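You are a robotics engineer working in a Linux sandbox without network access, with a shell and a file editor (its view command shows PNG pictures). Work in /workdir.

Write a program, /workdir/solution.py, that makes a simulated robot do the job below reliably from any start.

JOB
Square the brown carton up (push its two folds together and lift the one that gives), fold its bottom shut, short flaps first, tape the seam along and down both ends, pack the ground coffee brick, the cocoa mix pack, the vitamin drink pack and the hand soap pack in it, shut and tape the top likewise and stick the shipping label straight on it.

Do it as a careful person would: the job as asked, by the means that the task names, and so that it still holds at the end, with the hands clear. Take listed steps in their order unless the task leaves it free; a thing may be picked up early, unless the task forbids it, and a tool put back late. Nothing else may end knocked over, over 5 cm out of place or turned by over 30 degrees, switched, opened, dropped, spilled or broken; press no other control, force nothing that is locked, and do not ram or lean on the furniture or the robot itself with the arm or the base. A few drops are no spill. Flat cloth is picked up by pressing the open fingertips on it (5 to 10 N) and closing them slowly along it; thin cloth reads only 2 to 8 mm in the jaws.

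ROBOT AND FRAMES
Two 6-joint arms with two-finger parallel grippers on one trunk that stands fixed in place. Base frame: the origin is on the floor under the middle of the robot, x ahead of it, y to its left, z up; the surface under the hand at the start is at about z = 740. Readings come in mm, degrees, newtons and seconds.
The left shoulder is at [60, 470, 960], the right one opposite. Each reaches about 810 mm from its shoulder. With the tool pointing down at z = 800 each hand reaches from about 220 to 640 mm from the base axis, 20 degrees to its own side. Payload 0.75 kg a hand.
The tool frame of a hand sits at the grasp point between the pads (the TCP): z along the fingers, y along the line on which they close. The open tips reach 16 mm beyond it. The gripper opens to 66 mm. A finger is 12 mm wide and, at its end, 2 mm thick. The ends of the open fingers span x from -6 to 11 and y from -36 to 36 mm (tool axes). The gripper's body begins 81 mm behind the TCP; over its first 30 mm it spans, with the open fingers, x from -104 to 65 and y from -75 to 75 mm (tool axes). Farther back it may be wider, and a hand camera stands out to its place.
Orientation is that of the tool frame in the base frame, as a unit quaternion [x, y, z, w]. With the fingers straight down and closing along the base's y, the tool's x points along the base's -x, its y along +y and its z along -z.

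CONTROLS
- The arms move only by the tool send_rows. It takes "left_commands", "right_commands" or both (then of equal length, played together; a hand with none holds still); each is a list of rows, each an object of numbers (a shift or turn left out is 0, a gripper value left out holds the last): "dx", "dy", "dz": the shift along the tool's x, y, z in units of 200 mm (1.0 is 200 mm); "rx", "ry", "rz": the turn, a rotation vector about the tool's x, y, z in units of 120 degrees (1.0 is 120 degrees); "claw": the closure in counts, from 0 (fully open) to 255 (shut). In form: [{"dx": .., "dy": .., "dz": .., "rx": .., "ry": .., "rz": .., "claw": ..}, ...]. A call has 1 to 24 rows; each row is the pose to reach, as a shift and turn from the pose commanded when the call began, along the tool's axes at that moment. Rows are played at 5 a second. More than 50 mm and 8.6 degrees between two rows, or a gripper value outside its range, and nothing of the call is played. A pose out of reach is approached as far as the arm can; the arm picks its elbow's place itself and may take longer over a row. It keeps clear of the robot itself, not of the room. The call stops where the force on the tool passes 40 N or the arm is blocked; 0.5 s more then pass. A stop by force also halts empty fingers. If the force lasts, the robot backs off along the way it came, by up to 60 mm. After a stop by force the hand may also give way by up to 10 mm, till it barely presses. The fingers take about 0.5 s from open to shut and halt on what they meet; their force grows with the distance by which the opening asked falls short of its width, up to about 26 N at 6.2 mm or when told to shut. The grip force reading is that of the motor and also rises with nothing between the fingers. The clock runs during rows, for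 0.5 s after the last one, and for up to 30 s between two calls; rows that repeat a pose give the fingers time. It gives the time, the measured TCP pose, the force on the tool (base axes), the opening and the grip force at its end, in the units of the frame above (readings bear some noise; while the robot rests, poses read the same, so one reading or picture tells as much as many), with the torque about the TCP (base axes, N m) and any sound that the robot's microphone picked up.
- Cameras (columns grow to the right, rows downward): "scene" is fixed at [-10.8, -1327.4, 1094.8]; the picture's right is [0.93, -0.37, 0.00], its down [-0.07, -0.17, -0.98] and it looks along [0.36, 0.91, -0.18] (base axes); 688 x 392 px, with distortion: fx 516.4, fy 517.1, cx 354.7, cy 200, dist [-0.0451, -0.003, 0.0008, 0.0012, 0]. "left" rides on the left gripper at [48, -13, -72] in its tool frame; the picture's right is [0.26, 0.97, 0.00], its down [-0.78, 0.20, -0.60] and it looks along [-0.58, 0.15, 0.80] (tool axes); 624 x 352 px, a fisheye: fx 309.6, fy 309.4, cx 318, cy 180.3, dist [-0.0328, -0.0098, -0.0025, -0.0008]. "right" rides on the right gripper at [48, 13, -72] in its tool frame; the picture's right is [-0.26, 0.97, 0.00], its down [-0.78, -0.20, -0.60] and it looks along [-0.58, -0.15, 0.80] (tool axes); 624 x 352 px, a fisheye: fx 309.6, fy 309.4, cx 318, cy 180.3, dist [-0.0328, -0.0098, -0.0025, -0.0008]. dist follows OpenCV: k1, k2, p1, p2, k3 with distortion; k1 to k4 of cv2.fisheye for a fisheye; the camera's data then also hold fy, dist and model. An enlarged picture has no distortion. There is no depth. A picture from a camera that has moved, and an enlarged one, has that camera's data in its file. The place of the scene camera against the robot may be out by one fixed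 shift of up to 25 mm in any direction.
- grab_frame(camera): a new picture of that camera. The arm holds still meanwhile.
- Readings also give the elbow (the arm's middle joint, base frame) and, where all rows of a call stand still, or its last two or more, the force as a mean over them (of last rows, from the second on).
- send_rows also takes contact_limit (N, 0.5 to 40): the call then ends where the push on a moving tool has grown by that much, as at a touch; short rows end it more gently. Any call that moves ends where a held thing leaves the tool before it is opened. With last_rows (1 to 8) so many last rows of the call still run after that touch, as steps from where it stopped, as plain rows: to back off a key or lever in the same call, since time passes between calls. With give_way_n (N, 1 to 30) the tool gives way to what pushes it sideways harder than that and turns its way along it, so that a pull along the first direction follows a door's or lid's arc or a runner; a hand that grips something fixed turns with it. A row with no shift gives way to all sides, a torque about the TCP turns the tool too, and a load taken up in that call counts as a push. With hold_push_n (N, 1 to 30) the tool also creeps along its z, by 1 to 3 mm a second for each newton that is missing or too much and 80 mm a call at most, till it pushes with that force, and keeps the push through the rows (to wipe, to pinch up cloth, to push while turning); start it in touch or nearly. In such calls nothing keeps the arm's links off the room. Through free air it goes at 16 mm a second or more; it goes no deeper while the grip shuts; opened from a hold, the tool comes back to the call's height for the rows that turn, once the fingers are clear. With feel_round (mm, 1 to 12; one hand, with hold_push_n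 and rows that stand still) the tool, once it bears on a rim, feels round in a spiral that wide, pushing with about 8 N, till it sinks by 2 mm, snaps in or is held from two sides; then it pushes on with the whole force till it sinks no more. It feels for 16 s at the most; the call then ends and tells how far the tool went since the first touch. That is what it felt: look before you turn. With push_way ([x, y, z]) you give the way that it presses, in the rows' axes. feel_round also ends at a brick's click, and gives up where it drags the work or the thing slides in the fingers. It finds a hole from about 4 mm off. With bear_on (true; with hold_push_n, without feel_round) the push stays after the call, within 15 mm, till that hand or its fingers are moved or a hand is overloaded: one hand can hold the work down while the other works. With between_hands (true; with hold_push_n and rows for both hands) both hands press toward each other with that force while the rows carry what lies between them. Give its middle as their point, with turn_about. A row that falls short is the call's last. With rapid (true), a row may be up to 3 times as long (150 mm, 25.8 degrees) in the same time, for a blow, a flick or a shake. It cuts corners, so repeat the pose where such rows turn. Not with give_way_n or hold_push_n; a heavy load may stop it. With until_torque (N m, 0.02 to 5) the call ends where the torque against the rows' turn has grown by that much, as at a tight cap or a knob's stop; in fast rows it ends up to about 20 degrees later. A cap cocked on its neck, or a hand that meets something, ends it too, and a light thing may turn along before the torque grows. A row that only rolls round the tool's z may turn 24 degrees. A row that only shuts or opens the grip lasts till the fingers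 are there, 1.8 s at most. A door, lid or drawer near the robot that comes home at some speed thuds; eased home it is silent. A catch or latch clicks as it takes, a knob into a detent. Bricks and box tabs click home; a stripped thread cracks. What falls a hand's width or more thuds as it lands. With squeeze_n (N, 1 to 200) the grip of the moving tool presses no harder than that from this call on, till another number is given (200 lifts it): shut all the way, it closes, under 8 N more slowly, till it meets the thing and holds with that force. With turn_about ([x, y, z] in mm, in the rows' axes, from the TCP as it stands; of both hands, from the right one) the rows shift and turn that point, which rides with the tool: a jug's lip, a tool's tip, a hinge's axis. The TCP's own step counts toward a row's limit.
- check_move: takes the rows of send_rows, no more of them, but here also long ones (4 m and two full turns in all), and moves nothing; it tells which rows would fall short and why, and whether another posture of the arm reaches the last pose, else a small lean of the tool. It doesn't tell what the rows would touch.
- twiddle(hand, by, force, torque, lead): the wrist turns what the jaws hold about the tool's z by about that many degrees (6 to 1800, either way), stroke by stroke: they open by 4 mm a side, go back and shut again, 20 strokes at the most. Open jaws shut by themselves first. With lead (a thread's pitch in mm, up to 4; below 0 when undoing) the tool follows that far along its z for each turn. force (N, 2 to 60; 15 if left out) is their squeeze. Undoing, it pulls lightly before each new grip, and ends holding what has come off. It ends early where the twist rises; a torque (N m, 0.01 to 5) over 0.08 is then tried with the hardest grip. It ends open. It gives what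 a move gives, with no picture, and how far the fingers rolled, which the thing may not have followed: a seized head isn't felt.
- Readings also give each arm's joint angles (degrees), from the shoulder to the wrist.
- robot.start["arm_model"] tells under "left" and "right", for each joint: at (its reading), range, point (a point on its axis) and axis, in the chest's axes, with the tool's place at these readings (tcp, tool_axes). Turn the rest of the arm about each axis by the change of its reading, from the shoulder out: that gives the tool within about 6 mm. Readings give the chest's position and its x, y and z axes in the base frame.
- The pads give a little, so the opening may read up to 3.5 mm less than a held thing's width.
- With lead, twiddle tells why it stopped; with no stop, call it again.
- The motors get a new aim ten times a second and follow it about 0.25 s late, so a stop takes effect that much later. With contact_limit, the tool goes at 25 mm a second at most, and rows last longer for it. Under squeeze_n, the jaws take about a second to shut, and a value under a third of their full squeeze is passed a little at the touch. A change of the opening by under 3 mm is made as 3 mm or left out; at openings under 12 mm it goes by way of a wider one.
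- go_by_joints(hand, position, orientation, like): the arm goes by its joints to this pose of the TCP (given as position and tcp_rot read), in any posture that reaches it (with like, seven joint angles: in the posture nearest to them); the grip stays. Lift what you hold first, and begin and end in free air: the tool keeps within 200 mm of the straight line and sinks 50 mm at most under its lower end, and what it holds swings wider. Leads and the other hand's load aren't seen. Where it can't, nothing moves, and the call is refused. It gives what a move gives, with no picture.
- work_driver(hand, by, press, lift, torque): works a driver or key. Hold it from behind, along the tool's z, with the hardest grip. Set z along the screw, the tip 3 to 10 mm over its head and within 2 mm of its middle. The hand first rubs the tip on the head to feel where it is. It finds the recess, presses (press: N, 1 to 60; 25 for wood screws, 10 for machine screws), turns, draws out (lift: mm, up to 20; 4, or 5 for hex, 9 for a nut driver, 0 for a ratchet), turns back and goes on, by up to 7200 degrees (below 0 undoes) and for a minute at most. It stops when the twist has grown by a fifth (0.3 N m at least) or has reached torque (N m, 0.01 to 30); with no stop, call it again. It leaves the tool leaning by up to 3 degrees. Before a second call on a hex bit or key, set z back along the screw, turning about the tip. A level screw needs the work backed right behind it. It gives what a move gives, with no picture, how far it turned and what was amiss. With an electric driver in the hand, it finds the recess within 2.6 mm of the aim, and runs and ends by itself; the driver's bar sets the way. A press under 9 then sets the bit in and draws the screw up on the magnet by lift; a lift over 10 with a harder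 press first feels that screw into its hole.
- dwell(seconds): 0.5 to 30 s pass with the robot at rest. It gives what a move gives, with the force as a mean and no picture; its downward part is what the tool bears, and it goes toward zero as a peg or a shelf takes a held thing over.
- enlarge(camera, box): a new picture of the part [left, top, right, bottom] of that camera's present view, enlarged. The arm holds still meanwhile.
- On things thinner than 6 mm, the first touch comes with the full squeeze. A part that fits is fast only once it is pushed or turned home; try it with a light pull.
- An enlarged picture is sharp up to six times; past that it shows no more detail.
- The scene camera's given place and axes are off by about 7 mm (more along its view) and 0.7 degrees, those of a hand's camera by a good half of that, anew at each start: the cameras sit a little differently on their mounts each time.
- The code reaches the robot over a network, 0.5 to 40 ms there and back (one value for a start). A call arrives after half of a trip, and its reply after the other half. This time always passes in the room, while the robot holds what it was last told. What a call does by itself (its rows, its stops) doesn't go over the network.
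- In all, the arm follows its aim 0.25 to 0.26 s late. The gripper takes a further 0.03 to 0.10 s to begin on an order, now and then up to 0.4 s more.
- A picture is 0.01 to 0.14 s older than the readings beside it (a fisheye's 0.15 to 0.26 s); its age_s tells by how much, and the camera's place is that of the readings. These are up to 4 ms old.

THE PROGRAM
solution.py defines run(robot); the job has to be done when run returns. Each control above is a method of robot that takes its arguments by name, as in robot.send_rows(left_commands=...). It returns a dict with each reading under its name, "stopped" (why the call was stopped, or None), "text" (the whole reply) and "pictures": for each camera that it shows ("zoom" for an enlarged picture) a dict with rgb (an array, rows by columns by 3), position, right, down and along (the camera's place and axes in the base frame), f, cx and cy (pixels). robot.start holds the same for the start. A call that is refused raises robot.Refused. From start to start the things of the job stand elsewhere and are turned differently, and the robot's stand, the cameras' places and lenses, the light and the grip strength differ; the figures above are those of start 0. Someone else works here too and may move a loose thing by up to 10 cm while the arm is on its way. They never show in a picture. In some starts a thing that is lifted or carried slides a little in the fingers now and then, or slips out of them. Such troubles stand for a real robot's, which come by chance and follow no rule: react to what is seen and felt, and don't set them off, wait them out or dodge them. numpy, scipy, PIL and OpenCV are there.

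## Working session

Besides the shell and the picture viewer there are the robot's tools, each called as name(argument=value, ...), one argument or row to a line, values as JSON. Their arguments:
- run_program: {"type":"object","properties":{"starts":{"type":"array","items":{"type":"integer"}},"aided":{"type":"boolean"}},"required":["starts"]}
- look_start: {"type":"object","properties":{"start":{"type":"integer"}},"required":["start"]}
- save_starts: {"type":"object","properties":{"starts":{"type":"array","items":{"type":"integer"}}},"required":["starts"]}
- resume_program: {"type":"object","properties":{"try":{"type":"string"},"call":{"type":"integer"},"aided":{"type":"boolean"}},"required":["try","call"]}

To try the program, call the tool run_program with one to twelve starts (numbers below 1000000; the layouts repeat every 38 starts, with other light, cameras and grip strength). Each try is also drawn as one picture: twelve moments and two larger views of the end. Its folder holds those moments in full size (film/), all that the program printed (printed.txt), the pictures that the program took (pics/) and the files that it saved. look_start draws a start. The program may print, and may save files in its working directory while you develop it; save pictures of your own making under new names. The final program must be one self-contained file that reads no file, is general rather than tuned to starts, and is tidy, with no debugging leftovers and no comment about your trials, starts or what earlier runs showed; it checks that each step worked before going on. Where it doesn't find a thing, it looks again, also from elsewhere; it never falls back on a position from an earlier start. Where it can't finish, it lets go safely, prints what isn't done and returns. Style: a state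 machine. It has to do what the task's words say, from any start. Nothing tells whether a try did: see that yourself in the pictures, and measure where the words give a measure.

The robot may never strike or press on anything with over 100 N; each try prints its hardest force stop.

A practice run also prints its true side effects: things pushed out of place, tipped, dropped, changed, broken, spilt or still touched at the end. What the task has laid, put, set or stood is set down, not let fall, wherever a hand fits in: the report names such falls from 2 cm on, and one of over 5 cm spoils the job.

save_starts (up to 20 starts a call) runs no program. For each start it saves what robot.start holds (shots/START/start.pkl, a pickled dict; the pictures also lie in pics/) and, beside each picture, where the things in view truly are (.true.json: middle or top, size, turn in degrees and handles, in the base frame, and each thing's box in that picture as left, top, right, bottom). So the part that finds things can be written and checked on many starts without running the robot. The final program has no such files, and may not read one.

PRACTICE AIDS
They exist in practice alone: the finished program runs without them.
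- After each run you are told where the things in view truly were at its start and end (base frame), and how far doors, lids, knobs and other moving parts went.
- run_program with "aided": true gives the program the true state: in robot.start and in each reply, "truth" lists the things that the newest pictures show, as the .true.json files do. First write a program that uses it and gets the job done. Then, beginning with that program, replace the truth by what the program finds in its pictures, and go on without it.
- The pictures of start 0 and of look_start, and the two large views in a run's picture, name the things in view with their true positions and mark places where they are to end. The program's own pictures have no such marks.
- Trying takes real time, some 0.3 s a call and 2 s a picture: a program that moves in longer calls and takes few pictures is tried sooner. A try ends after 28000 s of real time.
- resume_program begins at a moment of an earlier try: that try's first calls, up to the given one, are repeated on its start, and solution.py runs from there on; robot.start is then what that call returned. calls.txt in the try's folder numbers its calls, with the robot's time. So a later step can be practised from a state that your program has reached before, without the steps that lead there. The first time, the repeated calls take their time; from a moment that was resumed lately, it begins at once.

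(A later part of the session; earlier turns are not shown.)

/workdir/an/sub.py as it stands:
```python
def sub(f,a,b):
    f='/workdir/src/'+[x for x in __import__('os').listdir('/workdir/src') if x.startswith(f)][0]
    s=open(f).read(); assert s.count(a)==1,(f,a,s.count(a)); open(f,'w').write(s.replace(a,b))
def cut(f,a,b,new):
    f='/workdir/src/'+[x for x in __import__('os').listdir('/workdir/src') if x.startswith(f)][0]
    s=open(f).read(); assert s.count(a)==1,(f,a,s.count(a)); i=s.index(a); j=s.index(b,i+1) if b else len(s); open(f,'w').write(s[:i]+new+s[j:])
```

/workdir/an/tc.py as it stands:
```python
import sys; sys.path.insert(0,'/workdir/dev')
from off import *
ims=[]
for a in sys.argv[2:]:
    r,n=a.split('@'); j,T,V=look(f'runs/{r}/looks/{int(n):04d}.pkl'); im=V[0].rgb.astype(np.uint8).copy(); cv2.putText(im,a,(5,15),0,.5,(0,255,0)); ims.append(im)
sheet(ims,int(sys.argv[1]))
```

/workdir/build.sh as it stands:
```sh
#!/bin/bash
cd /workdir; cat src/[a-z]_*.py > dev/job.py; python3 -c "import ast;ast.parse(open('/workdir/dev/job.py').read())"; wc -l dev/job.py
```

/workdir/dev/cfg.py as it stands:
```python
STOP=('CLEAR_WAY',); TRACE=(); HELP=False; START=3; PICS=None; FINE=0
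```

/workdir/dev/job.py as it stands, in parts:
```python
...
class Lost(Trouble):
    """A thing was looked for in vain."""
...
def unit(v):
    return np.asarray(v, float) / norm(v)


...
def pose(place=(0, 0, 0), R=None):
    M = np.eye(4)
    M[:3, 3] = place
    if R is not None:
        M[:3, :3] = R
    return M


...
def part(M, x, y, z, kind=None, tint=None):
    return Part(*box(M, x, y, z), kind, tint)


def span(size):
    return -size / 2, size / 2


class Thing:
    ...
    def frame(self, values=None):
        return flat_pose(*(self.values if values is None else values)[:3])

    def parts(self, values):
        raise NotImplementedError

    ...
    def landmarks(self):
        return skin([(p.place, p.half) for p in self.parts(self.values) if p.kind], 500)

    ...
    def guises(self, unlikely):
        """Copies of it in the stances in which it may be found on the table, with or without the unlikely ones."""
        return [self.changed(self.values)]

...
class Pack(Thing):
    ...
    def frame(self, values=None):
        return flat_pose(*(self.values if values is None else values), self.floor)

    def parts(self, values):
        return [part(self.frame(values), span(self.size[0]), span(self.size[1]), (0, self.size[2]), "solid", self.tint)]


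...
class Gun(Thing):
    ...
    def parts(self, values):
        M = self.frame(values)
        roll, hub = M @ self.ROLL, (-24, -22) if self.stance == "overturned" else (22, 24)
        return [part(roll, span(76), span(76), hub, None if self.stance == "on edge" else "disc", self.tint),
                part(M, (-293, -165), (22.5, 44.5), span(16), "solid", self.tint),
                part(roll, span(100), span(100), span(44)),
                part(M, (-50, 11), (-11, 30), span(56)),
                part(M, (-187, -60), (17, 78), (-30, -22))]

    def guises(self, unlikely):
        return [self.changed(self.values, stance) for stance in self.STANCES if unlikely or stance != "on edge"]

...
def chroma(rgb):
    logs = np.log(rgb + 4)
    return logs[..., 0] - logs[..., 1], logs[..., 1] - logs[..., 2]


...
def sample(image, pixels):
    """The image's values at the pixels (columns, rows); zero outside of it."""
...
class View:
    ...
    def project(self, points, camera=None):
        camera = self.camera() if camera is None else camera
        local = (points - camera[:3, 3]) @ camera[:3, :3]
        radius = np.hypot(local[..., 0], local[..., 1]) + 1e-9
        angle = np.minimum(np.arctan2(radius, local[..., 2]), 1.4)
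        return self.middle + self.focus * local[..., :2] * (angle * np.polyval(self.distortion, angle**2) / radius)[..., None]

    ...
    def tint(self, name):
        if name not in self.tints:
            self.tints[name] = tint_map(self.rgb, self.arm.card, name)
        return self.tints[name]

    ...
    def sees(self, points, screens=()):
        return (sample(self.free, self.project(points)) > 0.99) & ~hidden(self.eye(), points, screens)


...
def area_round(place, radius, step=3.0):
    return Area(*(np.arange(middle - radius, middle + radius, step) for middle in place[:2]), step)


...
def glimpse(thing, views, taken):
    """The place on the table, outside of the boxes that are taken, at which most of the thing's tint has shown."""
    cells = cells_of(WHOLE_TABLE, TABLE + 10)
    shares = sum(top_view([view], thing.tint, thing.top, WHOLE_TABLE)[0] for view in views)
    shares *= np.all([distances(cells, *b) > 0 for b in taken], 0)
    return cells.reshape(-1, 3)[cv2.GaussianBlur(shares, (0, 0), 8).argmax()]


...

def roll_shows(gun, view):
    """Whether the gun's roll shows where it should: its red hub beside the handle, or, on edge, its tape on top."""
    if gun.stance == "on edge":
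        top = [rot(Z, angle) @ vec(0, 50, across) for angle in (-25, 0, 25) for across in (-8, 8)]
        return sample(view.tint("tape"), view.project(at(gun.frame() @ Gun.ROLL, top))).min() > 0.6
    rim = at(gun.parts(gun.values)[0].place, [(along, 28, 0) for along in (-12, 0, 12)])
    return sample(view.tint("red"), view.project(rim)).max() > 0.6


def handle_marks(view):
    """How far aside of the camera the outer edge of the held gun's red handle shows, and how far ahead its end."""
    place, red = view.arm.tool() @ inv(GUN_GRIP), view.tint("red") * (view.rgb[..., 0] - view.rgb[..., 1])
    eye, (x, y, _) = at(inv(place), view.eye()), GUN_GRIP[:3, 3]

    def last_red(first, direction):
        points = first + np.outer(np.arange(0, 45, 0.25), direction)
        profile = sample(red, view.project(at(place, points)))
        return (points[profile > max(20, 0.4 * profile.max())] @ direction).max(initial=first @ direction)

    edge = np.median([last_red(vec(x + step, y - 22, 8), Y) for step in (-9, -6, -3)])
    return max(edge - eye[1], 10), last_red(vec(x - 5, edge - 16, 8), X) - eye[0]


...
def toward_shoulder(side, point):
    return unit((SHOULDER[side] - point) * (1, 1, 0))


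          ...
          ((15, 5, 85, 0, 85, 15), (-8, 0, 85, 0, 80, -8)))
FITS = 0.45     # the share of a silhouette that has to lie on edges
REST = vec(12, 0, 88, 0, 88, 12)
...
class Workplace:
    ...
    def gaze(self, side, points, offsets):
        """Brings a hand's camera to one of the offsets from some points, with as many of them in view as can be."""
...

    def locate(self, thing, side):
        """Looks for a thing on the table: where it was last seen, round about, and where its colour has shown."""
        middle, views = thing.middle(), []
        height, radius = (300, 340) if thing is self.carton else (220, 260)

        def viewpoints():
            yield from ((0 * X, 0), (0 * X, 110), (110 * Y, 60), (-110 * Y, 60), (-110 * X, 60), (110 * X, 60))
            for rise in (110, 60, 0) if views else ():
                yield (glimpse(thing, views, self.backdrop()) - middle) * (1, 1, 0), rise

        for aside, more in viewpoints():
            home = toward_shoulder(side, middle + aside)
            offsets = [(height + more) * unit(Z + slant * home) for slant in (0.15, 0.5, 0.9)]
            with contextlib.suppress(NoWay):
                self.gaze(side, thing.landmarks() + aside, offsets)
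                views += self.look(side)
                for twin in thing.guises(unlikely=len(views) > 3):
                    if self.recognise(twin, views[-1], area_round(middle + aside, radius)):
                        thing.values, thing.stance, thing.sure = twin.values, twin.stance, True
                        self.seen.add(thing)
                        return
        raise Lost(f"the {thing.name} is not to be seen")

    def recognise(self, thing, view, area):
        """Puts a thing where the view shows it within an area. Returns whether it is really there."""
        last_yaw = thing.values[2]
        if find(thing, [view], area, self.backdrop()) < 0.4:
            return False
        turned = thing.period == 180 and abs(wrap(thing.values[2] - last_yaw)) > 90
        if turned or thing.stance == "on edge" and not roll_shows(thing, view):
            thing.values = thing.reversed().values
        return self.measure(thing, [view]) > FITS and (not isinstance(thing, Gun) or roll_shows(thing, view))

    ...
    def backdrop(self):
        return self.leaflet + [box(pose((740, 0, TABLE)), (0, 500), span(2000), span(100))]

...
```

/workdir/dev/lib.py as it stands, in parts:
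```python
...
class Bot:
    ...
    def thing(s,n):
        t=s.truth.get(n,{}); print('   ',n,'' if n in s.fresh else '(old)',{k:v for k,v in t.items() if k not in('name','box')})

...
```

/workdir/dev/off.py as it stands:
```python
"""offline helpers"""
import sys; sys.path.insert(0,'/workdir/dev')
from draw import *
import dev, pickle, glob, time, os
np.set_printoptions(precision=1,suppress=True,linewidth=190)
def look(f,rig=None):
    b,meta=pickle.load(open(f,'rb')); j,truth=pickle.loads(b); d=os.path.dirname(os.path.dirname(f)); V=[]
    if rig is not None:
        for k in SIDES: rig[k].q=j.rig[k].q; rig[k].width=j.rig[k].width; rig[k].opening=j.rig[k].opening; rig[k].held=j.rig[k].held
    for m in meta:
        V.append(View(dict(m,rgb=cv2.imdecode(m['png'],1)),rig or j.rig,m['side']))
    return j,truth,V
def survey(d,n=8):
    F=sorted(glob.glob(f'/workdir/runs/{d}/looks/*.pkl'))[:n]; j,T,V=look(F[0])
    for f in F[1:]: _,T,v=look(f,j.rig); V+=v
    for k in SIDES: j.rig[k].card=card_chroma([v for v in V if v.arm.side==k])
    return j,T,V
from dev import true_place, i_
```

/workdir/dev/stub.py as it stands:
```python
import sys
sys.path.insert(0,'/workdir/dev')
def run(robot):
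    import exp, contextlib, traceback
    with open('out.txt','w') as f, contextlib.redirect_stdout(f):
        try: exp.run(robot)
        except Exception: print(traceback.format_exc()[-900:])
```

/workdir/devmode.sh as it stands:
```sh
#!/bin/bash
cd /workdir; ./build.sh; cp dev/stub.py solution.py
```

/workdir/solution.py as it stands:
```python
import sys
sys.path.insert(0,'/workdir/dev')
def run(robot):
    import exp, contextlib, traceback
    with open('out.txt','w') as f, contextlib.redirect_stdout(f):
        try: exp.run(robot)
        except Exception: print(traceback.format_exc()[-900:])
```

resume_program(
  try="124_start77",
  call=725,
  aided=true,
)

```text
start 77: the program ran to its end; ended at 1453 s after 103 calls; force stops 0; side effects: vitamin drink pack was let fall 2 cm into its place; picture: runs/135_start77/film.png
truly, at the start (base frame, mm): brown carton middle [376.0, -158.0, 742.0], turned -96.0 degrees; ground coffee brick middle [384.0, 50.0, 760.0], turned -168.0 degrees; brown carton inside top [331.0, -153.0, 818.0], turned -96.0 degrees; cocoa mix pack middle [295.0, 154.0, 758.0], turned 106.0 degrees; vitamin drink pack middle [415.0, 155.0, 755.0], turned 139.0 degrees; hand soap pack middle [520.0, 242.0, 755.0], turned 55.0 degrees; shipping label middle [534.0, 83.0, 815.0], turned -103.0 degrees; brown carton left wall middle [379.0, -123.0, 748.0], turned to 2.0 degrees (shut 90.0, open 0.0); brown carton left bottom flap middle [295.0, -114.0, 748.0], turned to 0.0 degrees (shut 90.0, open 0.0); brown carton front bottom flap middle [287.0, -148.0, 742.0], turned to 0.0 degrees (shut 90.0, open 0.0); brown carton left top flap middle [464.0, -132.0, 748.0], turned to 0.0 degrees (shut 90.0, open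 0.0); brown carton back wall middle [360.0, -307.0, 751.0], turned to 178.0 degrees (shut 90.0, open 0.0); brown carton front top flap middle [464.0, -167.0, 742.0], turned to 0.0 degrees (shut 90.0, open 0.0); brown carton back bottom flap middle [272.0, -298.0, 751.0], turned to 0.0 degrees (shut 90.0, open 0.0); brown carton back top flap middle [448.0, -316.0, 751.0], turned to 0.0 degrees (shut 90.0, open 0.0); label feeder middle [560.0, 78.0, 777.0], turned -103.0 degrees
truly, at the end (base frame, mm): brown carton middle [382.0, 4.0, 792.0], turned -17.0 degrees; ground coffee brick middle [401.0, -113.0, 767.0], turned -16.0 degrees; brown carton inside top [360.0, -69.0, 748.0], turned -17.0 degrees; cocoa mix pack middle [320.0, -18.0, 765.0], turned 164.0 degrees; vitamin drink pack middle [420.0, -50.0, 762.0], turned -16.0 degrees; hand soap pack middle [305.0, -92.0, 762.0], turned -18.0 degrees; shipping label middle [534.0, 83.0, 815.0], turned -103.0 degrees; brown carton back top flap middle [355.0, -108.0, 843.0], turned to 90.1 degrees (shut 90.0, open 0.0); brown carton left top flap middle [293.0, -48.0, 839.0], turned to 90.0 degrees (shut 90.0, open 0.0); brown carton front top flap middle [371.0, -33.0, 843.0], turned to 90.3 degrees (shut 90.0, open 0.0); brown carton right top flap middle [433.0, -93.0, 839.0], turned to 90.0 degrees (shut 90.0, open 0.0); brown carton back wall middle [344.0, -145.0, 792.0], turned to 92.4 degrees (shut 90.0, open 0.0); brown carton left wall middle [256.0, -38.0, 792.0], turned to 87.6 degrees (shut 90.0, open 0.0); brown carton right wall middle [470.0, -103.0, 792.0], turned to 87.6 degrees (shut 90.0, open 0.0); brown carton back bottom flap middle [355.0, -108.0, 742.0], turned to 90.0 degrees (shut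 90.0, open 0.0); brown carton left bottom flap middle [293.0, -48.0, 745.0], turned to 89.7 degrees (shut 90.0, open 0.0)
truly, parts that move: brown carton left wall turns from 90 (shut) to 0 (open) degrees: 2 at the start, 2 to 135 on the way, 87.6 at the end; brown carton left bottom flap turns from 90 (shut) to 0 (open) degrees: 0 at the start, 0 to 136.1 on the way, 89.7 at the end; brown carton front bottom flap turns from 90 (shut) to 0 (open) degrees: 0 at the start, -68.1 to 90.3 on the way, 90 at the end; brown carton left top flap turns from 90 (shut) to 0 (open) degrees: 0 at the start, 0 to 132 on the way, 90 at the end; brown carton back wall turns from 90 (shut) to 0 (open) degrees: 178 at the start, 45 to 178 on the way, 92.4 at the end; brown carton front top flap turns from 90 (shut) to 0 (open) degrees: 0 at the start, -66.8 to 90.3 on the way, 90.3 at the end; brown carton back bottom flap turns from 90 (shut) to 0 (open) degrees: 0 at the start, -67.8 to 90.8 on the way, 90 at the end; brown carton back top flap turns from 90 (shut) to 0 (open) degrees: 0 at the start, -68.2 to 90.5 on the way, 90.1 at the end
```

```bash
cd /workdir && cut -c1-170 runs/135_start77/out.txt
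```

```text
0.3 from /workdir/runs/124_start77/ck/0725_PUT_GUN_BACK_t1270.pkl
725 t=1270 PUT_GUN_BACK
  731 see tape g BAD 7/13 [619,-671,233] by [-1,-6,-7] err[-167,-296,-13]
  737 see tape g BAD 5/21 [726,-301,65] by [-12,7,5] err[-60,74,-1]
  737 see tape g 12/20 [529,-754,-123] by [-34,3,-8] err[-257,-379,-9]
  743 see tape g BAD 4/22 [613,-659,234] by [-3,1,-6] err[-173,-284,-12]
  743 see tape g BAD 6/20 [595,-671,-123] by [-4,-15,-3] err[-192,-296,-9]
  746 see tape g BAD 5/31 [611,-320,87] by [-6,-6,2] err[-175,55,21]
  746 see tape g 14/27 [749,-348,66] by [-4,2,1] err[-37,27,0]
755 t=1326 PUT_GUN_BACK
  758 see tape g 60/71 [671,-325,81] by [1,0,1] err[-1,2,1]
  758 see tape g 25/38 [592,-774,259] by [2,4,-1] err[-80,-447,-1]
  761 see tape g 38/49 [667,-322,81] by [-3,0,1] err[-5,5,1]
  761 see tape g 25/28 [594,-773,260] by [5,2,0] err[-77,-446,0]
  764 see tape g 31/41 [671,-325,80] by [1,-3,0] err[-1,2,0]
  767 see tape g 84/94 [673,-325,80] by [1,0,0] err[1,2,0]
774 t=1355 PUT_GUN_BACK
   slide 0 0
   ! 778 heard: thud
   ! 778 stopped in row 5 (right hand): the held thing left the tool; the commanded pose is now the measured one
PUT_GUN_BACK: stopped in row 5 (right hand): the held thing left the tool; the commanded pose is now the measured one
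778 t=1361 RECOVER
785 t=1372 PUT_GUN_BACK
  788 see tape g BAD 15/39 [686,-622,354] by [-6,15,4] err[23,88,-1]
  791 see tape g BAD 5/24 [187,-604,165] by [5,14,-5] err[-476,107,-10]
  794 see tape g 15/24 [675,-621,-6] by [-3,-42,-6] err[12,89,-1]
  797 see tape g 17/34 [674,-634,354] by [-6,-5,-1] err[11,76,-1]
  797 see tape g 21/40 [673,-667,-6] by [-2,-1,-1] err[10,43,-1]
  800 see tape g 15/33 [672,-619,355] by [3,18,5] err[9,91,0]
  800 see tape g 18/36 [673,-648,-5] by [1,-2,0] err[10,62,0]
  803 see tape g BAD 11/24 [705,-634,352] by [4,23,7] err[42,76,-3]
  803 see tape g BAD 6/32 [715,-634,2] by [-1,-16,-3] err[52,76,7]
  806 see tape g BAD 12/29 [185,-641,175] by [-1,-16,5] err[-478,69,0]
  806 see tape g BAD 9/34 [667,-692,-14] by [-3,-13,-4] err[4,18,-9]
  809 see tape g BAD 14/32 [184,-641,175] by [-1,-16,5] err[-479,69,0]
  809 see tape g BAD 10/34 [666,-693,-14] by [-3,-14,-4] err[3,17,-9]
  812 see tape g 19/37 [673,-617,355] by [-2,5,0] err[10,93,0]
  812 see tape g BAD 7/40 [666,-693,-14] by [-4,-14,-4] err[3,17,-9]
the tape gun is not to be seen
812 t=1424 CHECK_TAPE
  818 insp 0.81 uprig [363,-69,-17,92,90,90,90,90] err [0,1,0,-1,0,0,0,0] 
   gains [58 53 47]
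   gains [48 46 43]
   gains [16 14 27 37 41 45 49 49 49 47 43 39]
828 t=1454 CLEAR_WAY
```

```bash
cd /workdir && python3 an/tc.py 3 135_start77@746 135_start77@758 135_start77@761 135_start77@788 135_start77@794 135_start77@797 135_start77@800 135_start77@806 135_start77@812; python3 - <<'EOF'
import sys; sys.path.insert(0,'/workdir/dev')
from off import *
for n in (758,774-7,788):
    j,T,V=look(f'runs/135_start77/looks/{n:04d}.pkl'); print(T['red tape gun'])
print(j.gun_place[:3,3])
EOF
```

```text
{'name': 'red tape gun', 'centre': [597.0, -458.0, 769.0], 'size': [307.0, 125.0, 58.0], 'yaw': 80.0, 'tilt': 0, 'foot_top_z': [740.0, 798.0], 'handles': [[598.0, -553.0, 769.0]]}
{'name': 'red tape gun', 'centre': [597.0, -458.0, 769.0], 'size': [307.0, 125.0, 58.0], 'yaw': 80.0, 'tilt': 0, 'foot_top_z': [740.0, 798.0], 'handles': [[598.0, -553.0, 769.0]]}
{'name': 'red tape gun', 'centre': [526.0, -647.0, 786.0], 'size': [307.0, 125.0, 58.0], 'yaw': -5.0, 'tilt': 90, 'foot_top_z': [706.0, 865.0], 'handles': [[435.0, -638.0, 758.0]]}
[ 662.2 -614.2  769. ]
```

View /workdir/pics/s.png

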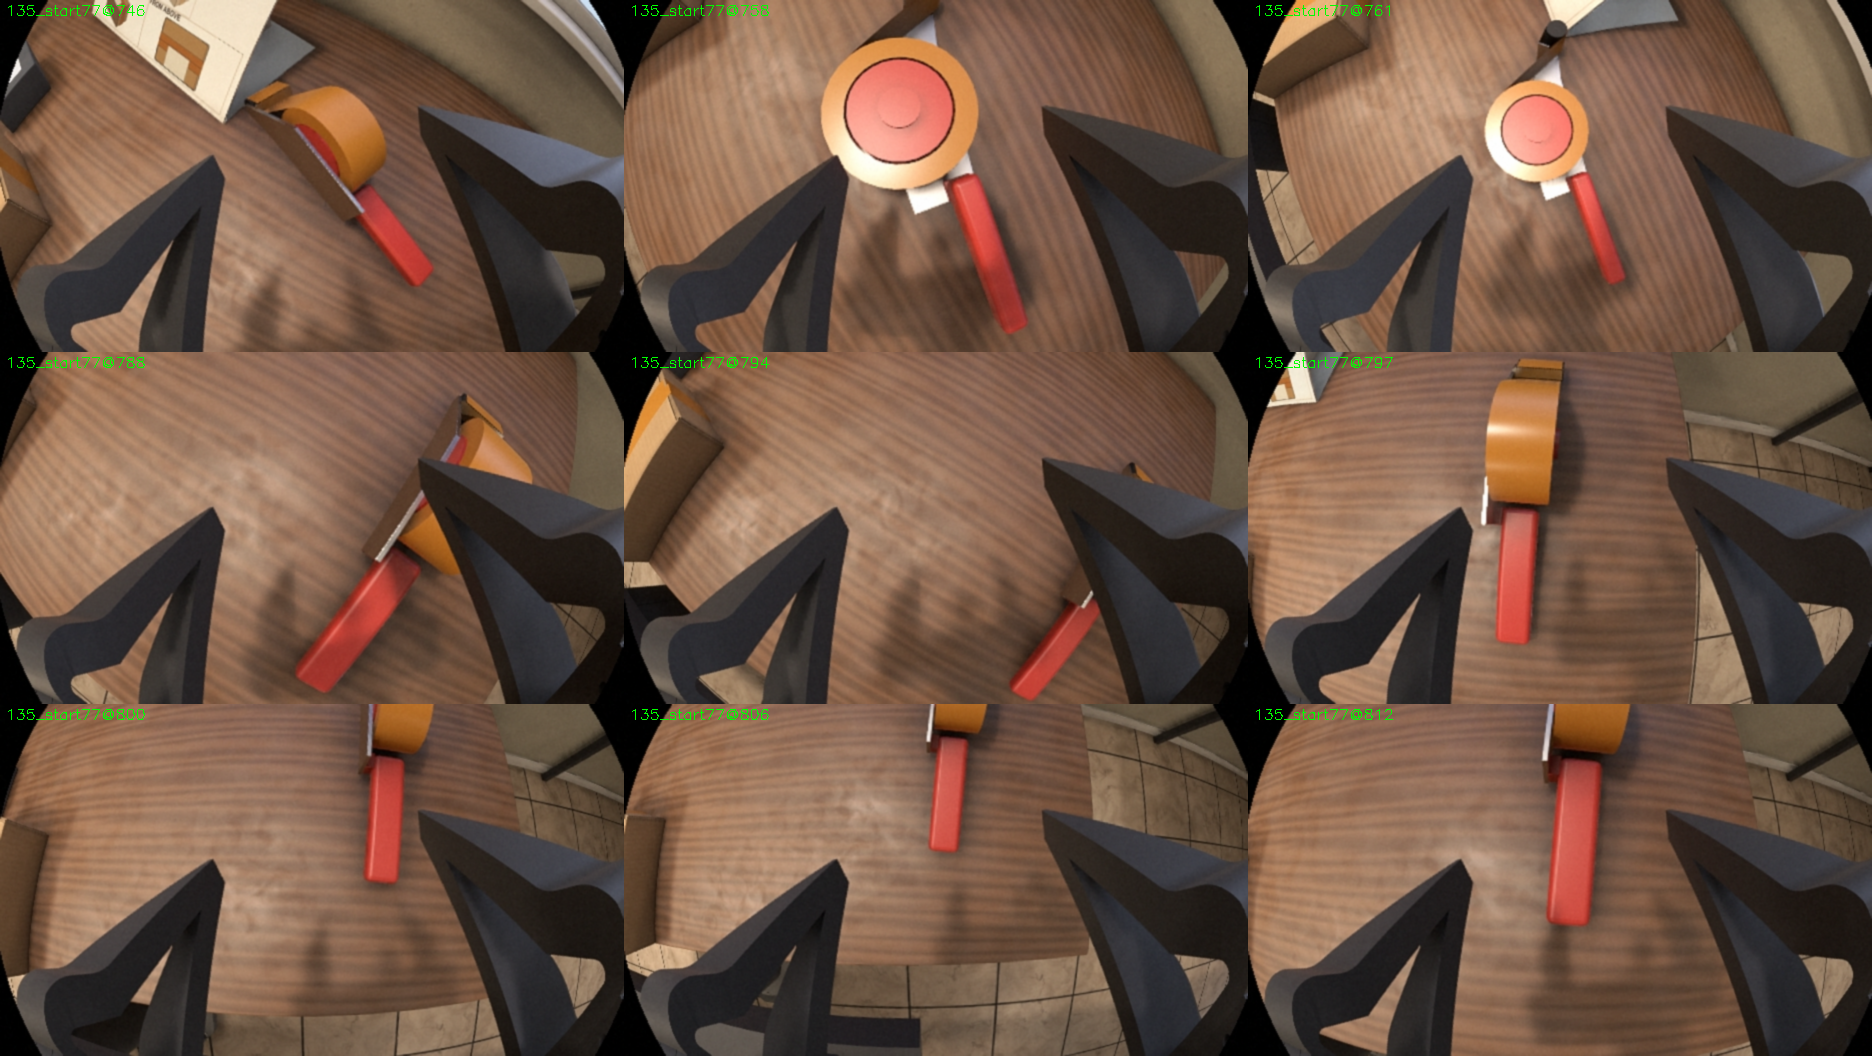

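```bash
cd /workdir && python3 - <<'EOF'
import sys; sys.path.insert(0,'an')
from sub import *
cut('b','''        roll, hub = M @ self.ROLL''','''                part(roll, span(100)''','''        roll, hub = M @ self.ROLL, (-24, -22) if self.stance == "overturned" else (22, 24)
        disc, handle = (None, (12, 31)) if self.stance == "on edge" else ("disc", (22, 16))
        return [part(roll, span(76), span(76), hub, disc, self.tint),
                part(M @ pose((-229, 33.5, 0)), span(128), span(handle[0]), span(handle[1]), "solid", self.tint),
''')
cut('d','def roll_shows(gun, view):','def handle_marks(view):','''def roll_shows(gun, view):
    """Whether the gun's roll shows where it should: its red hub beside the handle, or, on edge, its tape on top."""
    if gun.stance == "on edge":
        top = [rot(Z, angle) @ vec(0, 50, across) for angle in range(-30, 71, 20) for across in (-10, 10)]
        top = at(gun.frame() @ Gun.ROLL, top)
        shares = sample(view.tint("tape"), view.project(top))[view.sees(top)]
        return len(shares) > 3 and shares.mean() > 0.8
    rim = at(gun.parts(gun.values)[0].place, [(along, 28, 0) for along in (-12, 0, 12)])
    a, b = chroma(sample(view.rgb, view.project(rim))) - np.reshape(view.arm.card, (2, 1))
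    print("   hub", np.round(a - 0.75 * b, 2), np.round(b, 2)) #DEV
    return sample(view.tint("red"), view.project(rim)).max() > 0.6


''')
cut('f','    def locate(self, thing, side):','    def recognise(self','''    def locate(self, thing, side):
        """Looks for a thing on the table: at and round its last place, then at and round where its colour has shown."""
        middle, views = thing.middle(), []
        height, radius = (300, 340) if thing is self.carton else (220, 260)
        for again, (aside, more) in itertools.product((False, True), VIEWPOINTS):
            if again and views and not aside.any():
                middle[:2] = glimpse(thing, views, self.backdrop())
            place = middle + aside
            offsets = [(height + more) * unit(Z + slant * toward_shoulder(side, place)) for slant in (0.15, 0.5, 0.9)]
            with contextlib.suppress(NoWay):
                self.gaze(side, thing.landmarks() + place - thing.middle(), offsets)
                views += self.look(side)
                for twin in thing.guises(unlikely=len(views) > 2):
                    if self.recognise(twin, views[-1], area_round(place, radius)):
                        thing.values, thing.stance, thing.sure = twin.values, twin.stance, True
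                        self.seen.add(thing)
                        return
        raise Lost(f"the {thing.name} is not to be seen")

''')
sub('f','''FITS = 0.45 ''','''# From where a thing is looked for: how far aside of it, and how much higher than at first.
VIEWPOINTS = (0 * X, 0), (0 * X, 110), (110 * Y, 60), (-110 * Y, 60), (-110 * X, 60), (110 * X, 60)
FITS = 0.45 ''')
sub('d','''    return cells.reshape(-1, 3)[cv2.GaussianBlur(shares, (0, 0), 8).argmax()]''','''    return cells.reshape(-1, 3)[cv2.GaussianBlur(shares, (0, 0), 8).argmax(), :2]''')
EOF
./devmode.sh
cat > an/edge.py <<'EOF'
import sys; sys.path.insert(0,'/workdir/dev')
from off import *
for n in (737,746,758,761,764,788,791,794,797,800,803,806,812):
    j,T,V=look(f'runs/135_start77/looks/{n:04d}.pkl'); j.__class__=Job; t=T['red tape gun']; c=vec(*t['centre'])
    print(n,'true tilt',t['tilt'],'yaw',t['yaw'])
    for g in j.gun.guises(True):
        j.support=None; ok=j.recognise(g,V[0],area_round(c,260)); print('    ',g.stance,ok,j.support,g.values,(g.parts(g.values)[1].place[:3,3]-t['handles'][0]))
EOF
python3 an/edge.py | grep -v 'False None'
```

```text
2938 dev/job.py
737 true tilt 90 yaw 66.0
     overturned False (np.int64(4), np.int64(22)) [ 761.4 -324.8   55.9] [14.9 34.2  3.2]
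     on edge False (np.int64(11), np.int64(21)) [ 527.3 -748.5 -122.8] [ 6.7 12.9  0.4]
746 true tilt 90 yaw 66.0
     overturned False (np.int64(6), np.int64(31)) [ 609.1 -321.7   87.8] [-12.2  15.6   3.2]
     on edge True (np.int64(24), np.int64(28)) [ 744.8 -348.    65.9] [4.3 7.9 0.4]
758 true tilt 0 yaw 80.0
   hub [0.3 0.4 0.4] [-0.3 -0.3 -0.3]
     lying False (np.int64(59), np.int64(71)) [ 671.2 -324.6   80.5] [2.5 8.  0. ]
   hub [0. 0. 0.] [-0.4 -0.4 -0.4]
     overturned False (np.int64(24), np.int64(38)) [ 591.4 -773.6  259.1] [ 3.9 10.2 -7.8]
     on edge False (np.int64(24), np.int64(48)) [ 563.8 -771.1 -100.5] [  7.7   9.4 -10.6]
761 true tilt 0 yaw 80.0
   hub [0.2 0.3 0.3] [-0.3 -0.3 -0.3]
     lying False (np.int64(38), np.int64(49)) [ 667.2 -321.7   81.3] [ 1.6 10.   0. ]
   hub [0.1 0.1 0.1] [-0.1 -0.1 -0.1]
     overturned False (np.int64(25), np.int64(28)) [ 594.5 -773.2  260. ] [ 3.2 10.7 -7.8]
     on edge False (np.int64(17), np.int64(32)) [ 564.2 -770.8 -100.3] [  7.6   9.8 -10.6]
764 true tilt 0 yaw 80.0
   hub [0.8 0.8 0.8] [-0.2 -0.2 -0.2]
     lying True (np.int64(31), np.int64(41)) [ 671.2 -325.5   80.3] [1.6 7.4 0. ]
   hub [0. 0. 0.] [-0.4 -0.4 -0.4]
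     overturned False (np.int64(18), np.int64(28)) [ 592.9 -757.4  258.7] [ 7.  26.2 -7.8]
     on edge False (np.int64(12), np.int64(23)) [ 550.5 -780.5 -101.8] [ -0.2  -1.  -10.6]
788 true tilt 90 yaw -5.0
     overturned False (np.int64(16), np.int64(39)) [ 678.7 -620.9  354.2] [13.   7.   3.2]
     on edge False (np.int64(25), np.int64(42)) [ 671.9 -658.2   -5.2] [6.5 0.6 0.4]
791 true tilt 90 yaw -5.0
   hub [0.1 0.1 0.1] [-0.1 -0.1 -0.1]
     overturned False (np.int64(12), np.int64(26)) [ 185.  -632.6  172.9] [-19.1  10.4   3.2]
     on edge True (np.int64(29), np.int64(32)) [ 672.5 -658.2   -5.5] [7.2 1.8 0.4]
794 true tilt 90 yaw -5.0
   hub [0.1 0.  0. ] [-0.5 -0.1 -0.2]
     overturned False (np.int64(15), np.int64(24)) [ 675.3 -621.1   -6.2] [9.5 8.3 3.2]
     on edge False (np.int64(19), np.int64(24)) [ 672.4 -651.    -4. ] [6.7 3.1 0.4]
797 true tilt 90 yaw -5.0
   hub [0.2 0.2 0.2] [-0.2 -0.2 -0.2]
     overturned False (np.int64(17), np.int64(34)) [ 674.5 -634.1  353.7] [ 8.7 -4.3  3.2]
     on edge True (np.int64(29), np.int64(40)) [ 672.7 -658.4   -5.5] [7.4 1.9 0.4]
800 true tilt 90 yaw -5.0
   hub [0.2 0.2 0.2] [-0.2 -0.2 -0.1]
     overturned False (np.int64(15), np.int64(33)) [ 672.2 -619.1  354.4] [6.5 7.7 3.2]
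     on edge True (np.int64(28), np.int64(34)) [ 673.  -655.9   -5. ] [7.6 2.5 0.4]
803 true tilt 90 yaw -5.0
     overturned False (np.int64(9), np.int64(23)) [ 702.1 -636.9  351.3] [36.1  2.7  3.2]
     on edge False (np.int64(9), np.int64(10)) [ 666.  -667.3   -7.9] [1.9 2.7 0.4]
806 true tilt 90 yaw -5.0
   hub [0. 0. 0.] [-0.4 -0.4 -0.4]
     overturned False (np.int64(16), np.int64(28)) [ 672.6 -616.7  355.1] [7.1 7.5 3.2]
     on edge False (np.int64(28), np.int64(34)) [ 672.4 -659.7   -5.8] [7.3 1.8 0.4]
812 true tilt 90 yaw -5.0
     overturned False (np.int64(7), np.int64(35)) [ 192.1 -615.3  167.2] [-12.7   4.6   3.2]
     on edge True (np.int64(26), np.int64(44)) [ 671.5 -660.2   -5.8] [6.4 1.2 0.4]
```

```bash
cd /workdir && python3 - <<'EOF'
import sys; sys.path.insert(0,'an')
from sub import *
cut('d','''    a, b = chroma(sample(view.rgb, view.project(rim)))''','''    return sample(view.tint("red"), view.project(rim))''','')
EOF
./devmode.sh; echo "STOP=('CHECK_TAPE',); TRACE=(); HELP=False; START=3; PICS=None; FINE=0" > dev/cfg.py
```

```text
2936 dev/job.py
```

resume_program(
  try="124_start77",
  call=725,
  aided=true,
)

```text
start 77: the program ran to its end; ended at 1372 s after 59 calls; force stops 0; side effects: vitamin drink pack was let fall 2 cm into its place; picture: runs/136_start77/film.png
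truly, at the start (base frame, mm): brown carton middle [376.0, -158.0, 742.0], turned -96.0 degrees; ground coffee brick middle [384.0, 50.0, 760.0], turned -168.0 degrees; brown carton inside top [331.0, -153.0, 818.0], turned -96.0 degrees; cocoa mix pack middle [295.0, 154.0, 758.0], turned 106.0 degrees; vitamin drink pack middle [415.0, 155.0, 755.0], turned 139.0 degrees; hand soap pack middle [520.0, 242.0, 755.0], turned 55.0 degrees; shipping label middle [534.0, 83.0, 815.0], turned -103.0 degrees; brown carton left wall middle [379.0, -123.0, 748.0], turned to 2.0 degrees (shut 90.0, open 0.0); brown carton left bottom flap middle [295.0, -114.0, 748.0], turned to 0.0 degrees (shut 90.0, open 0.0); brown carton front bottom flap middle [287.0, -148.0, 742.0], turned to 0.0 degrees (shut 90.0, open 0.0); brown carton left top flap middle [464.0, -132.0, 748.0], turned to 0.0 degrees (shut 90.0, open 0.0); brown carton back wall middle [360.0, -307.0, 751.0], turned to 178.0 degrees (shut 90.0, open 0.0); brown carton front top flap middle [464.0, -167.0, 742.0], turned to 0.0 degrees (shut 90.0, open 0.0); brown carton back bottom flap middle [272.0, -298.0, 751.0], turned to 0.0 degrees (shut 90.0, open 0.0); brown carton back top flap middle [448.0, -316.0, 751.0], turned to 0.0 degrees (shut 90.0, open 0.0); label feeder middle [560.0, 78.0, 777.0], turned -103.0 degrees
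truly, at the end (base frame, mm): brown carton middle [382.0, 4.0, 792.0], turned -17.0 degrees; brown carton inside top [360.0, -69.0, 748.0], turned -17.0 degrees; shipping label middle [534.0, 83.0, 815.0], turned -103.0 degrees; red tape gun middle [521.0, -566.0, 769.0], turned -1.0 degrees
truly, parts that move: brown carton left wall turns from 90 (shut) to 0 (open) degrees: 2 at the start, 2 to 87.6 on the way, 87.6 at the end; brown carton left bottom flap turns from 90 (shut) to 0 (open) degrees: 0 at the start, 0 to 0 on the way, 0 at the end; brown carton front bottom flap turns from 90 (shut) to 0 (open) degrees: 0 at the start, 0 to 90 on the way, 90 at the end; brown carton left top flap turns from 90 (shut) to 0 (open) degrees: 0 at the start, 0 to 90 on the way, 90 at the end; brown carton back wall turns from 90 (shut) to 0 (open) degrees: 178 at the start, 92.4 to 178 on the way, 92.4 at the end; brown carton front top flap turns from 90 (shut) to 0 (open) degrees: 0 at the start, 0 to 90.3 on the way, 90.3 at the end; brown carton back bottom flap turns from 90 (shut) to 0 (open) degrees: 0 at the start, 0 to 90 on the way, 90 at the end; brown carton back top flap turns from 90 (shut) to 0 (open) degrees: 0 at the start, 0 to 90.1 on the way, 90.1 at the end
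```

```bash
cd /workdir && cut -c1-150 runs/136_start77/out.txt
```

```text
0.3 from /workdir/runs/135_start77/ck/0725_PUT_GUN_BACK_t1270.pkl
725 t=1270 PUT_GUN_BACK
  731 see tape g BAD 5/13 [595,-661,226] by [-6,-5,-9] err[-191,-286,-20]
  737 see tape g BAD 6/21 [721,-306,65] by [-14,7,5] err[-65,69,-1]
  737 see tape g BAD 10/23 [533,-738,-123] by [-12,-6,-3] err[-253,-363,-9]
  743 see tape g BAD 5/21 [598,-667,-121] by [-1,-5,-1] err[-189,-292,-7]
  746 see tape g BAD 5/70 [538,-589,231] by [10,-6,1] err[-248,-214,-15]
  746 see tape g BAD 13/34 [568,-774,242] by [10,-14,2] err[-218,-399,-4]
  746 see tape g BAD 12/28 [744,-348,66] by [-21,5,6] err[-42,27,0]
  749 see tape g BAD 7/31 [612,-321,87] by [-8,-7,2] err[-175,54,21]
  749 see tape g 23/28 [745,-349,66] by [-16,7,6] err[-41,26,0]
756 t=1330 PUT_GUN_BACK
  759 see tape g 54/71 [674,-329,78] by [-9,4,3] err[0,2,0]
  759 see tape g 26/38 [575,-776,256] by [-7,17,-4] err[-99,-445,-2]
  762 see tape g 37/49 [671,-326,79] by [-12,6,4] err[-3,4,1]
  762 see tape g 25/28 [579,-775,257] by [-6,2,-3] err[-95,-444,-1]
  765 see tape g 33/41 [674,-330,78] by [-5,4,3] err[0,1,0]
  768 see tape g 73/85 [676,-330,78] by [1,0,0] err[1,1,0]
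774 t=1358 PUT_GUN_BACK
   slide 0 0
  784 see tape g 66/73 [662,-616,-1] by [0,-2,-1] err[0,4,0]
784 t=1372 CHECK_TAPE
```

```bash
cd /workdir && cp -r src old/src_1536 && awk 'length>120 && !/#DEV/ {print FILENAME":"FNR": "$0}' src/*.py | sed 's#src/\(.\)_[a-z]*.py#\1#'
```

```text
c:70:         return np.abs(self.q - self.goal_q).max() > 45 or np.greater(gap_between(self.tool(), self.goal()), (90, 25)).any()
c:106:         bends = (SAG * levers).sum(0) + sum(torques(force, at(M, point)) / STIFFNESS for force, point in self.forces + loads)
c:142:             return min(clearance(at(self.tool(q), points), obstacles + TRUNK, 40), clearance(forearm, obstacles, 80) - 40)
c:269:             ends = {side: (self[side].tool(tracks[side][-1]), way[min(leg, len(way) - 1)]) for side, way in ways.items()}
d:23:     counts, a_bins, b_bins = np.histogram2d(*chroma(rgb), (40, 36), ((0.13, 0.33), (0.26, 0.44)), weights=rgb[:, 1] ** 2)
d:37:         "wood": lambda: (above(redness, 0.06, 0.04), above(0.32, redness, 0.1), above(0.22, b, 0.1), above(b, -0.3, 0.1)),
d:38:         "yellow": lambda: (above(-0.15, redness, 0.06), above(b, 0.1, 0.1), above(border, a, 0.05), above(a, -0.28, 0.08)),
d:94:         return self.middle + self.focus * local[..., :2] * (angle * np.polyval(self.distortion, angle**2) / radius)[..., None]
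d:245:         variants = {thing: [thing.parts(thing.values + 0.02 * e) for e in np.vstack([0 * thing.values, np.eye(len(thing.values))])]
d:252:                 cameras += [(columns[view.arm][i], view.camera(view.arm.errors + 0.02 * e)) for i, e in enumerate(np.eye(15))]
d:327:         match = cv2.filter2D(shares, -1, inside / inside.sum() - 0.8 * ring / ring.sum(), borderType=cv2.BORDER_CONSTANT)
d:371:         gains = (sample(view.tint("card"), view.project(points)) - np.where(backed, 1, 0.5)) * view.sees(points, screens)
d:414:     """Whether both halves of the tape show at each of these points of its track: in another colour than the card, or glossy."""
d:417:         logs = np.log(4 + sample(view.rgb, view.project(points[:, None] + side * np.outer((9, 15, 38, 44, 50), across))))
d:453:     leaflet = [box(pose((last[band][blocked[band]].min(), area.y[band].mean(), TABLE), rot(Y, 25)), (0, 150), span(100), (0, 330))
e:44:     """The left fingers at the fold that stays on the table; they lean, and at last draw, out of the rising wall's way."""
e:59:     """A hand's pose on a flap at an angle, with the jaws set for a flap at another; point and R are in the flap's frame."""
e:68:     straight, bent = (flap_pinch(carton, Carton.LEFT_FLAP, angle, -20, 54 * Z, leant(-X, lean, -X)) for angle in (0, -20))
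e:75:         M = pose(bent[:3, 3] + t * (end - bent)[:3, 3], rot(Z, yaw_of(lying) + t * spin) @ rot(X, (1 - t) * tip) @ grip[:3, :3])
e:84:     return flap_pinch(carton, flap, angle, min(angle, -14), 58 * Z, leant(X, 20, X) if side == LEFT else leant(X, 5, -X))
e:153:     stages = [(0, -20, HANGING), (0, 45, HANGING), (76, 45, 40)] + [(raised, 30 + raised / 5, 3) for raised in range(75, -1, -15)]
f:75:             shown = (np.abs(np.arctan2(local[:, :2], local[:, 2:])) < (0.9, 0.55)).all(1) & ~hidden(0 * Z, local, fingers)
f:215:         fit(views, [thing for thing in self.things() if thing in self.seen - {self.gun}], (12, 8, 5, 3, 3), calibrate=True)
g:38:         """By how many mm the hands have to stretch, and they or the carton's shapes come too near to what stands fast."""
g:42:         return stretch + cramp + 3 * sum(max(0, room - clearance(skin([shape], 30), fixtures, room)) for shape in shapes)
g:72:         self.squaring_spot = best((370, -125, -90), range(305, 410, 15), range(-170, -90, 15), (-100, -90, -80), for_squaring)
g:73:         self.closing_spot = best((375, -65, -18), range(330, 410, 15), range(-140, -40, 15), (-32, -25, -18, -11), for_closing)
g:76:         """The tube as it is to stand after its quarter turn: near the closing spot, with room for its slanting walls."""
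g:96:         """The flat carton's stages: where it lies, shifted to where there is room, turned there, at the squaring spot."""
g:98:         here, yaw, outline = carton.middle(), carton.values[2], skin([box(np.eye(4), (-110, 260), span(254), (5, 5))], 25)
g:114:             turning = [carton.centred(middle, yaw + share * turn) for share in np.linspace(0, 1, 2 + int(abs(turn) / 25))]
g:117:             lacks = (min(room(carton), 24) - room(*stages[:2]), 24 - room(*turning), min(room(goal), 24) - room(*stages[2:]))
g:118:             return 4 * np.maximum(lacks, 0).sum() + (self.awkwardness(presses, []) / 2 + 12 * (norm(middle - here) > 1) if turn else 0) + \
g:121:         return plan(min([here, goal.middle()] + [vec(x, y, TABLE) for x in range(290, 450, 20) for y in range(-330, -140, 20)], key=cost))
g:130:         return zones + [footprint(self.carton.moved(spot, "upright"), 75) for spot in (self.closing_spot, self.packing_spot)]
g:133:         """For each group of boxes, how far from them the pack would lie at each spot; last, how far within the table."""
g:192:                           for grip in (pack_grip(pack, flip, lean, offset) for flip in (0, 180))), key=lambda take: take[0])
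g:212:             costs[self.gaps(pack, pack.values + share * steps, self.neighbours(pack) + self.fixtures())[0] < 6] = math.inf
h:14:         self.rig.move({side: reachable(side, shift(backed(self.rig[side].goal(), back), up * Z)) for side in sides}, step)
h:28:         if clearance(skin(arm.boxes()), self.obstacles()[1:] + self.rig[other(side)].boxes()) < 40 or arm.goal()[2, 3] < TABLE + 80:
h:220:         rig.move({RIGHT: [shift(rising_fold_push(carton, 85, gap), up * Z) for gap, up in ((3, 4), (14, 14), (30, 45))]}, 7)
h:258:         stages = [carton.moved(carton.values[:3] + share * (spot - carton.values[:3])) for share in np.linspace(0, 1, 5)]
h:260:             stages += [carton.moved(spot, wall=wall) for wall in (90 + 10 * np.sign(90 - carton.values[Carton.WALL]), 90)]
h:281:         stages = np.array([(60, 57, 13), (60, 54, 13), (62, 49, 17), (66, 43, 23), (71, 37, 30), (77, 31, 37), (83, 25, 43),
h:282:                            (89, 19, 47), (95, 14, 50), (102, 10, 50), (110, 7, 50), (117, 5, 50), (124, 5, 50), (124, 5, 50)])
h:401:         """The left hand steps aside. The roller goes over the near edge, presses it, rubs the wall and cuts the tape."""
h:513:         leaves = [shift(way[-1], place[:3, :3] @ vec(along, 0, up)) for along, up in ((-2, 7), (-30, 9), (-50, 25), (-70, 70))]
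i:52:         self.undone = ["squaring the carton up", "taping the bottom", *(f"packing the {pack.name}" for pack in self.packs),
i:148:         self.drag({side: drag_ways(side, [at(stage.frame(), point) for stage in stages]) for side, point in points.items()}, 8)
i:191:         if displaced and min(carton.values[Carton.LEFT_FLAP:]) < 0 or raised and max(carton.values[Carton.LEFT_FLAP:]) > 0:
i:318:         self.drag({RIGHT: [[top_press(RIGHT, at(stage.mouth(), 2 * Z), 10) for stage in (carton, carton.moved(spot))]]}, 12)
```

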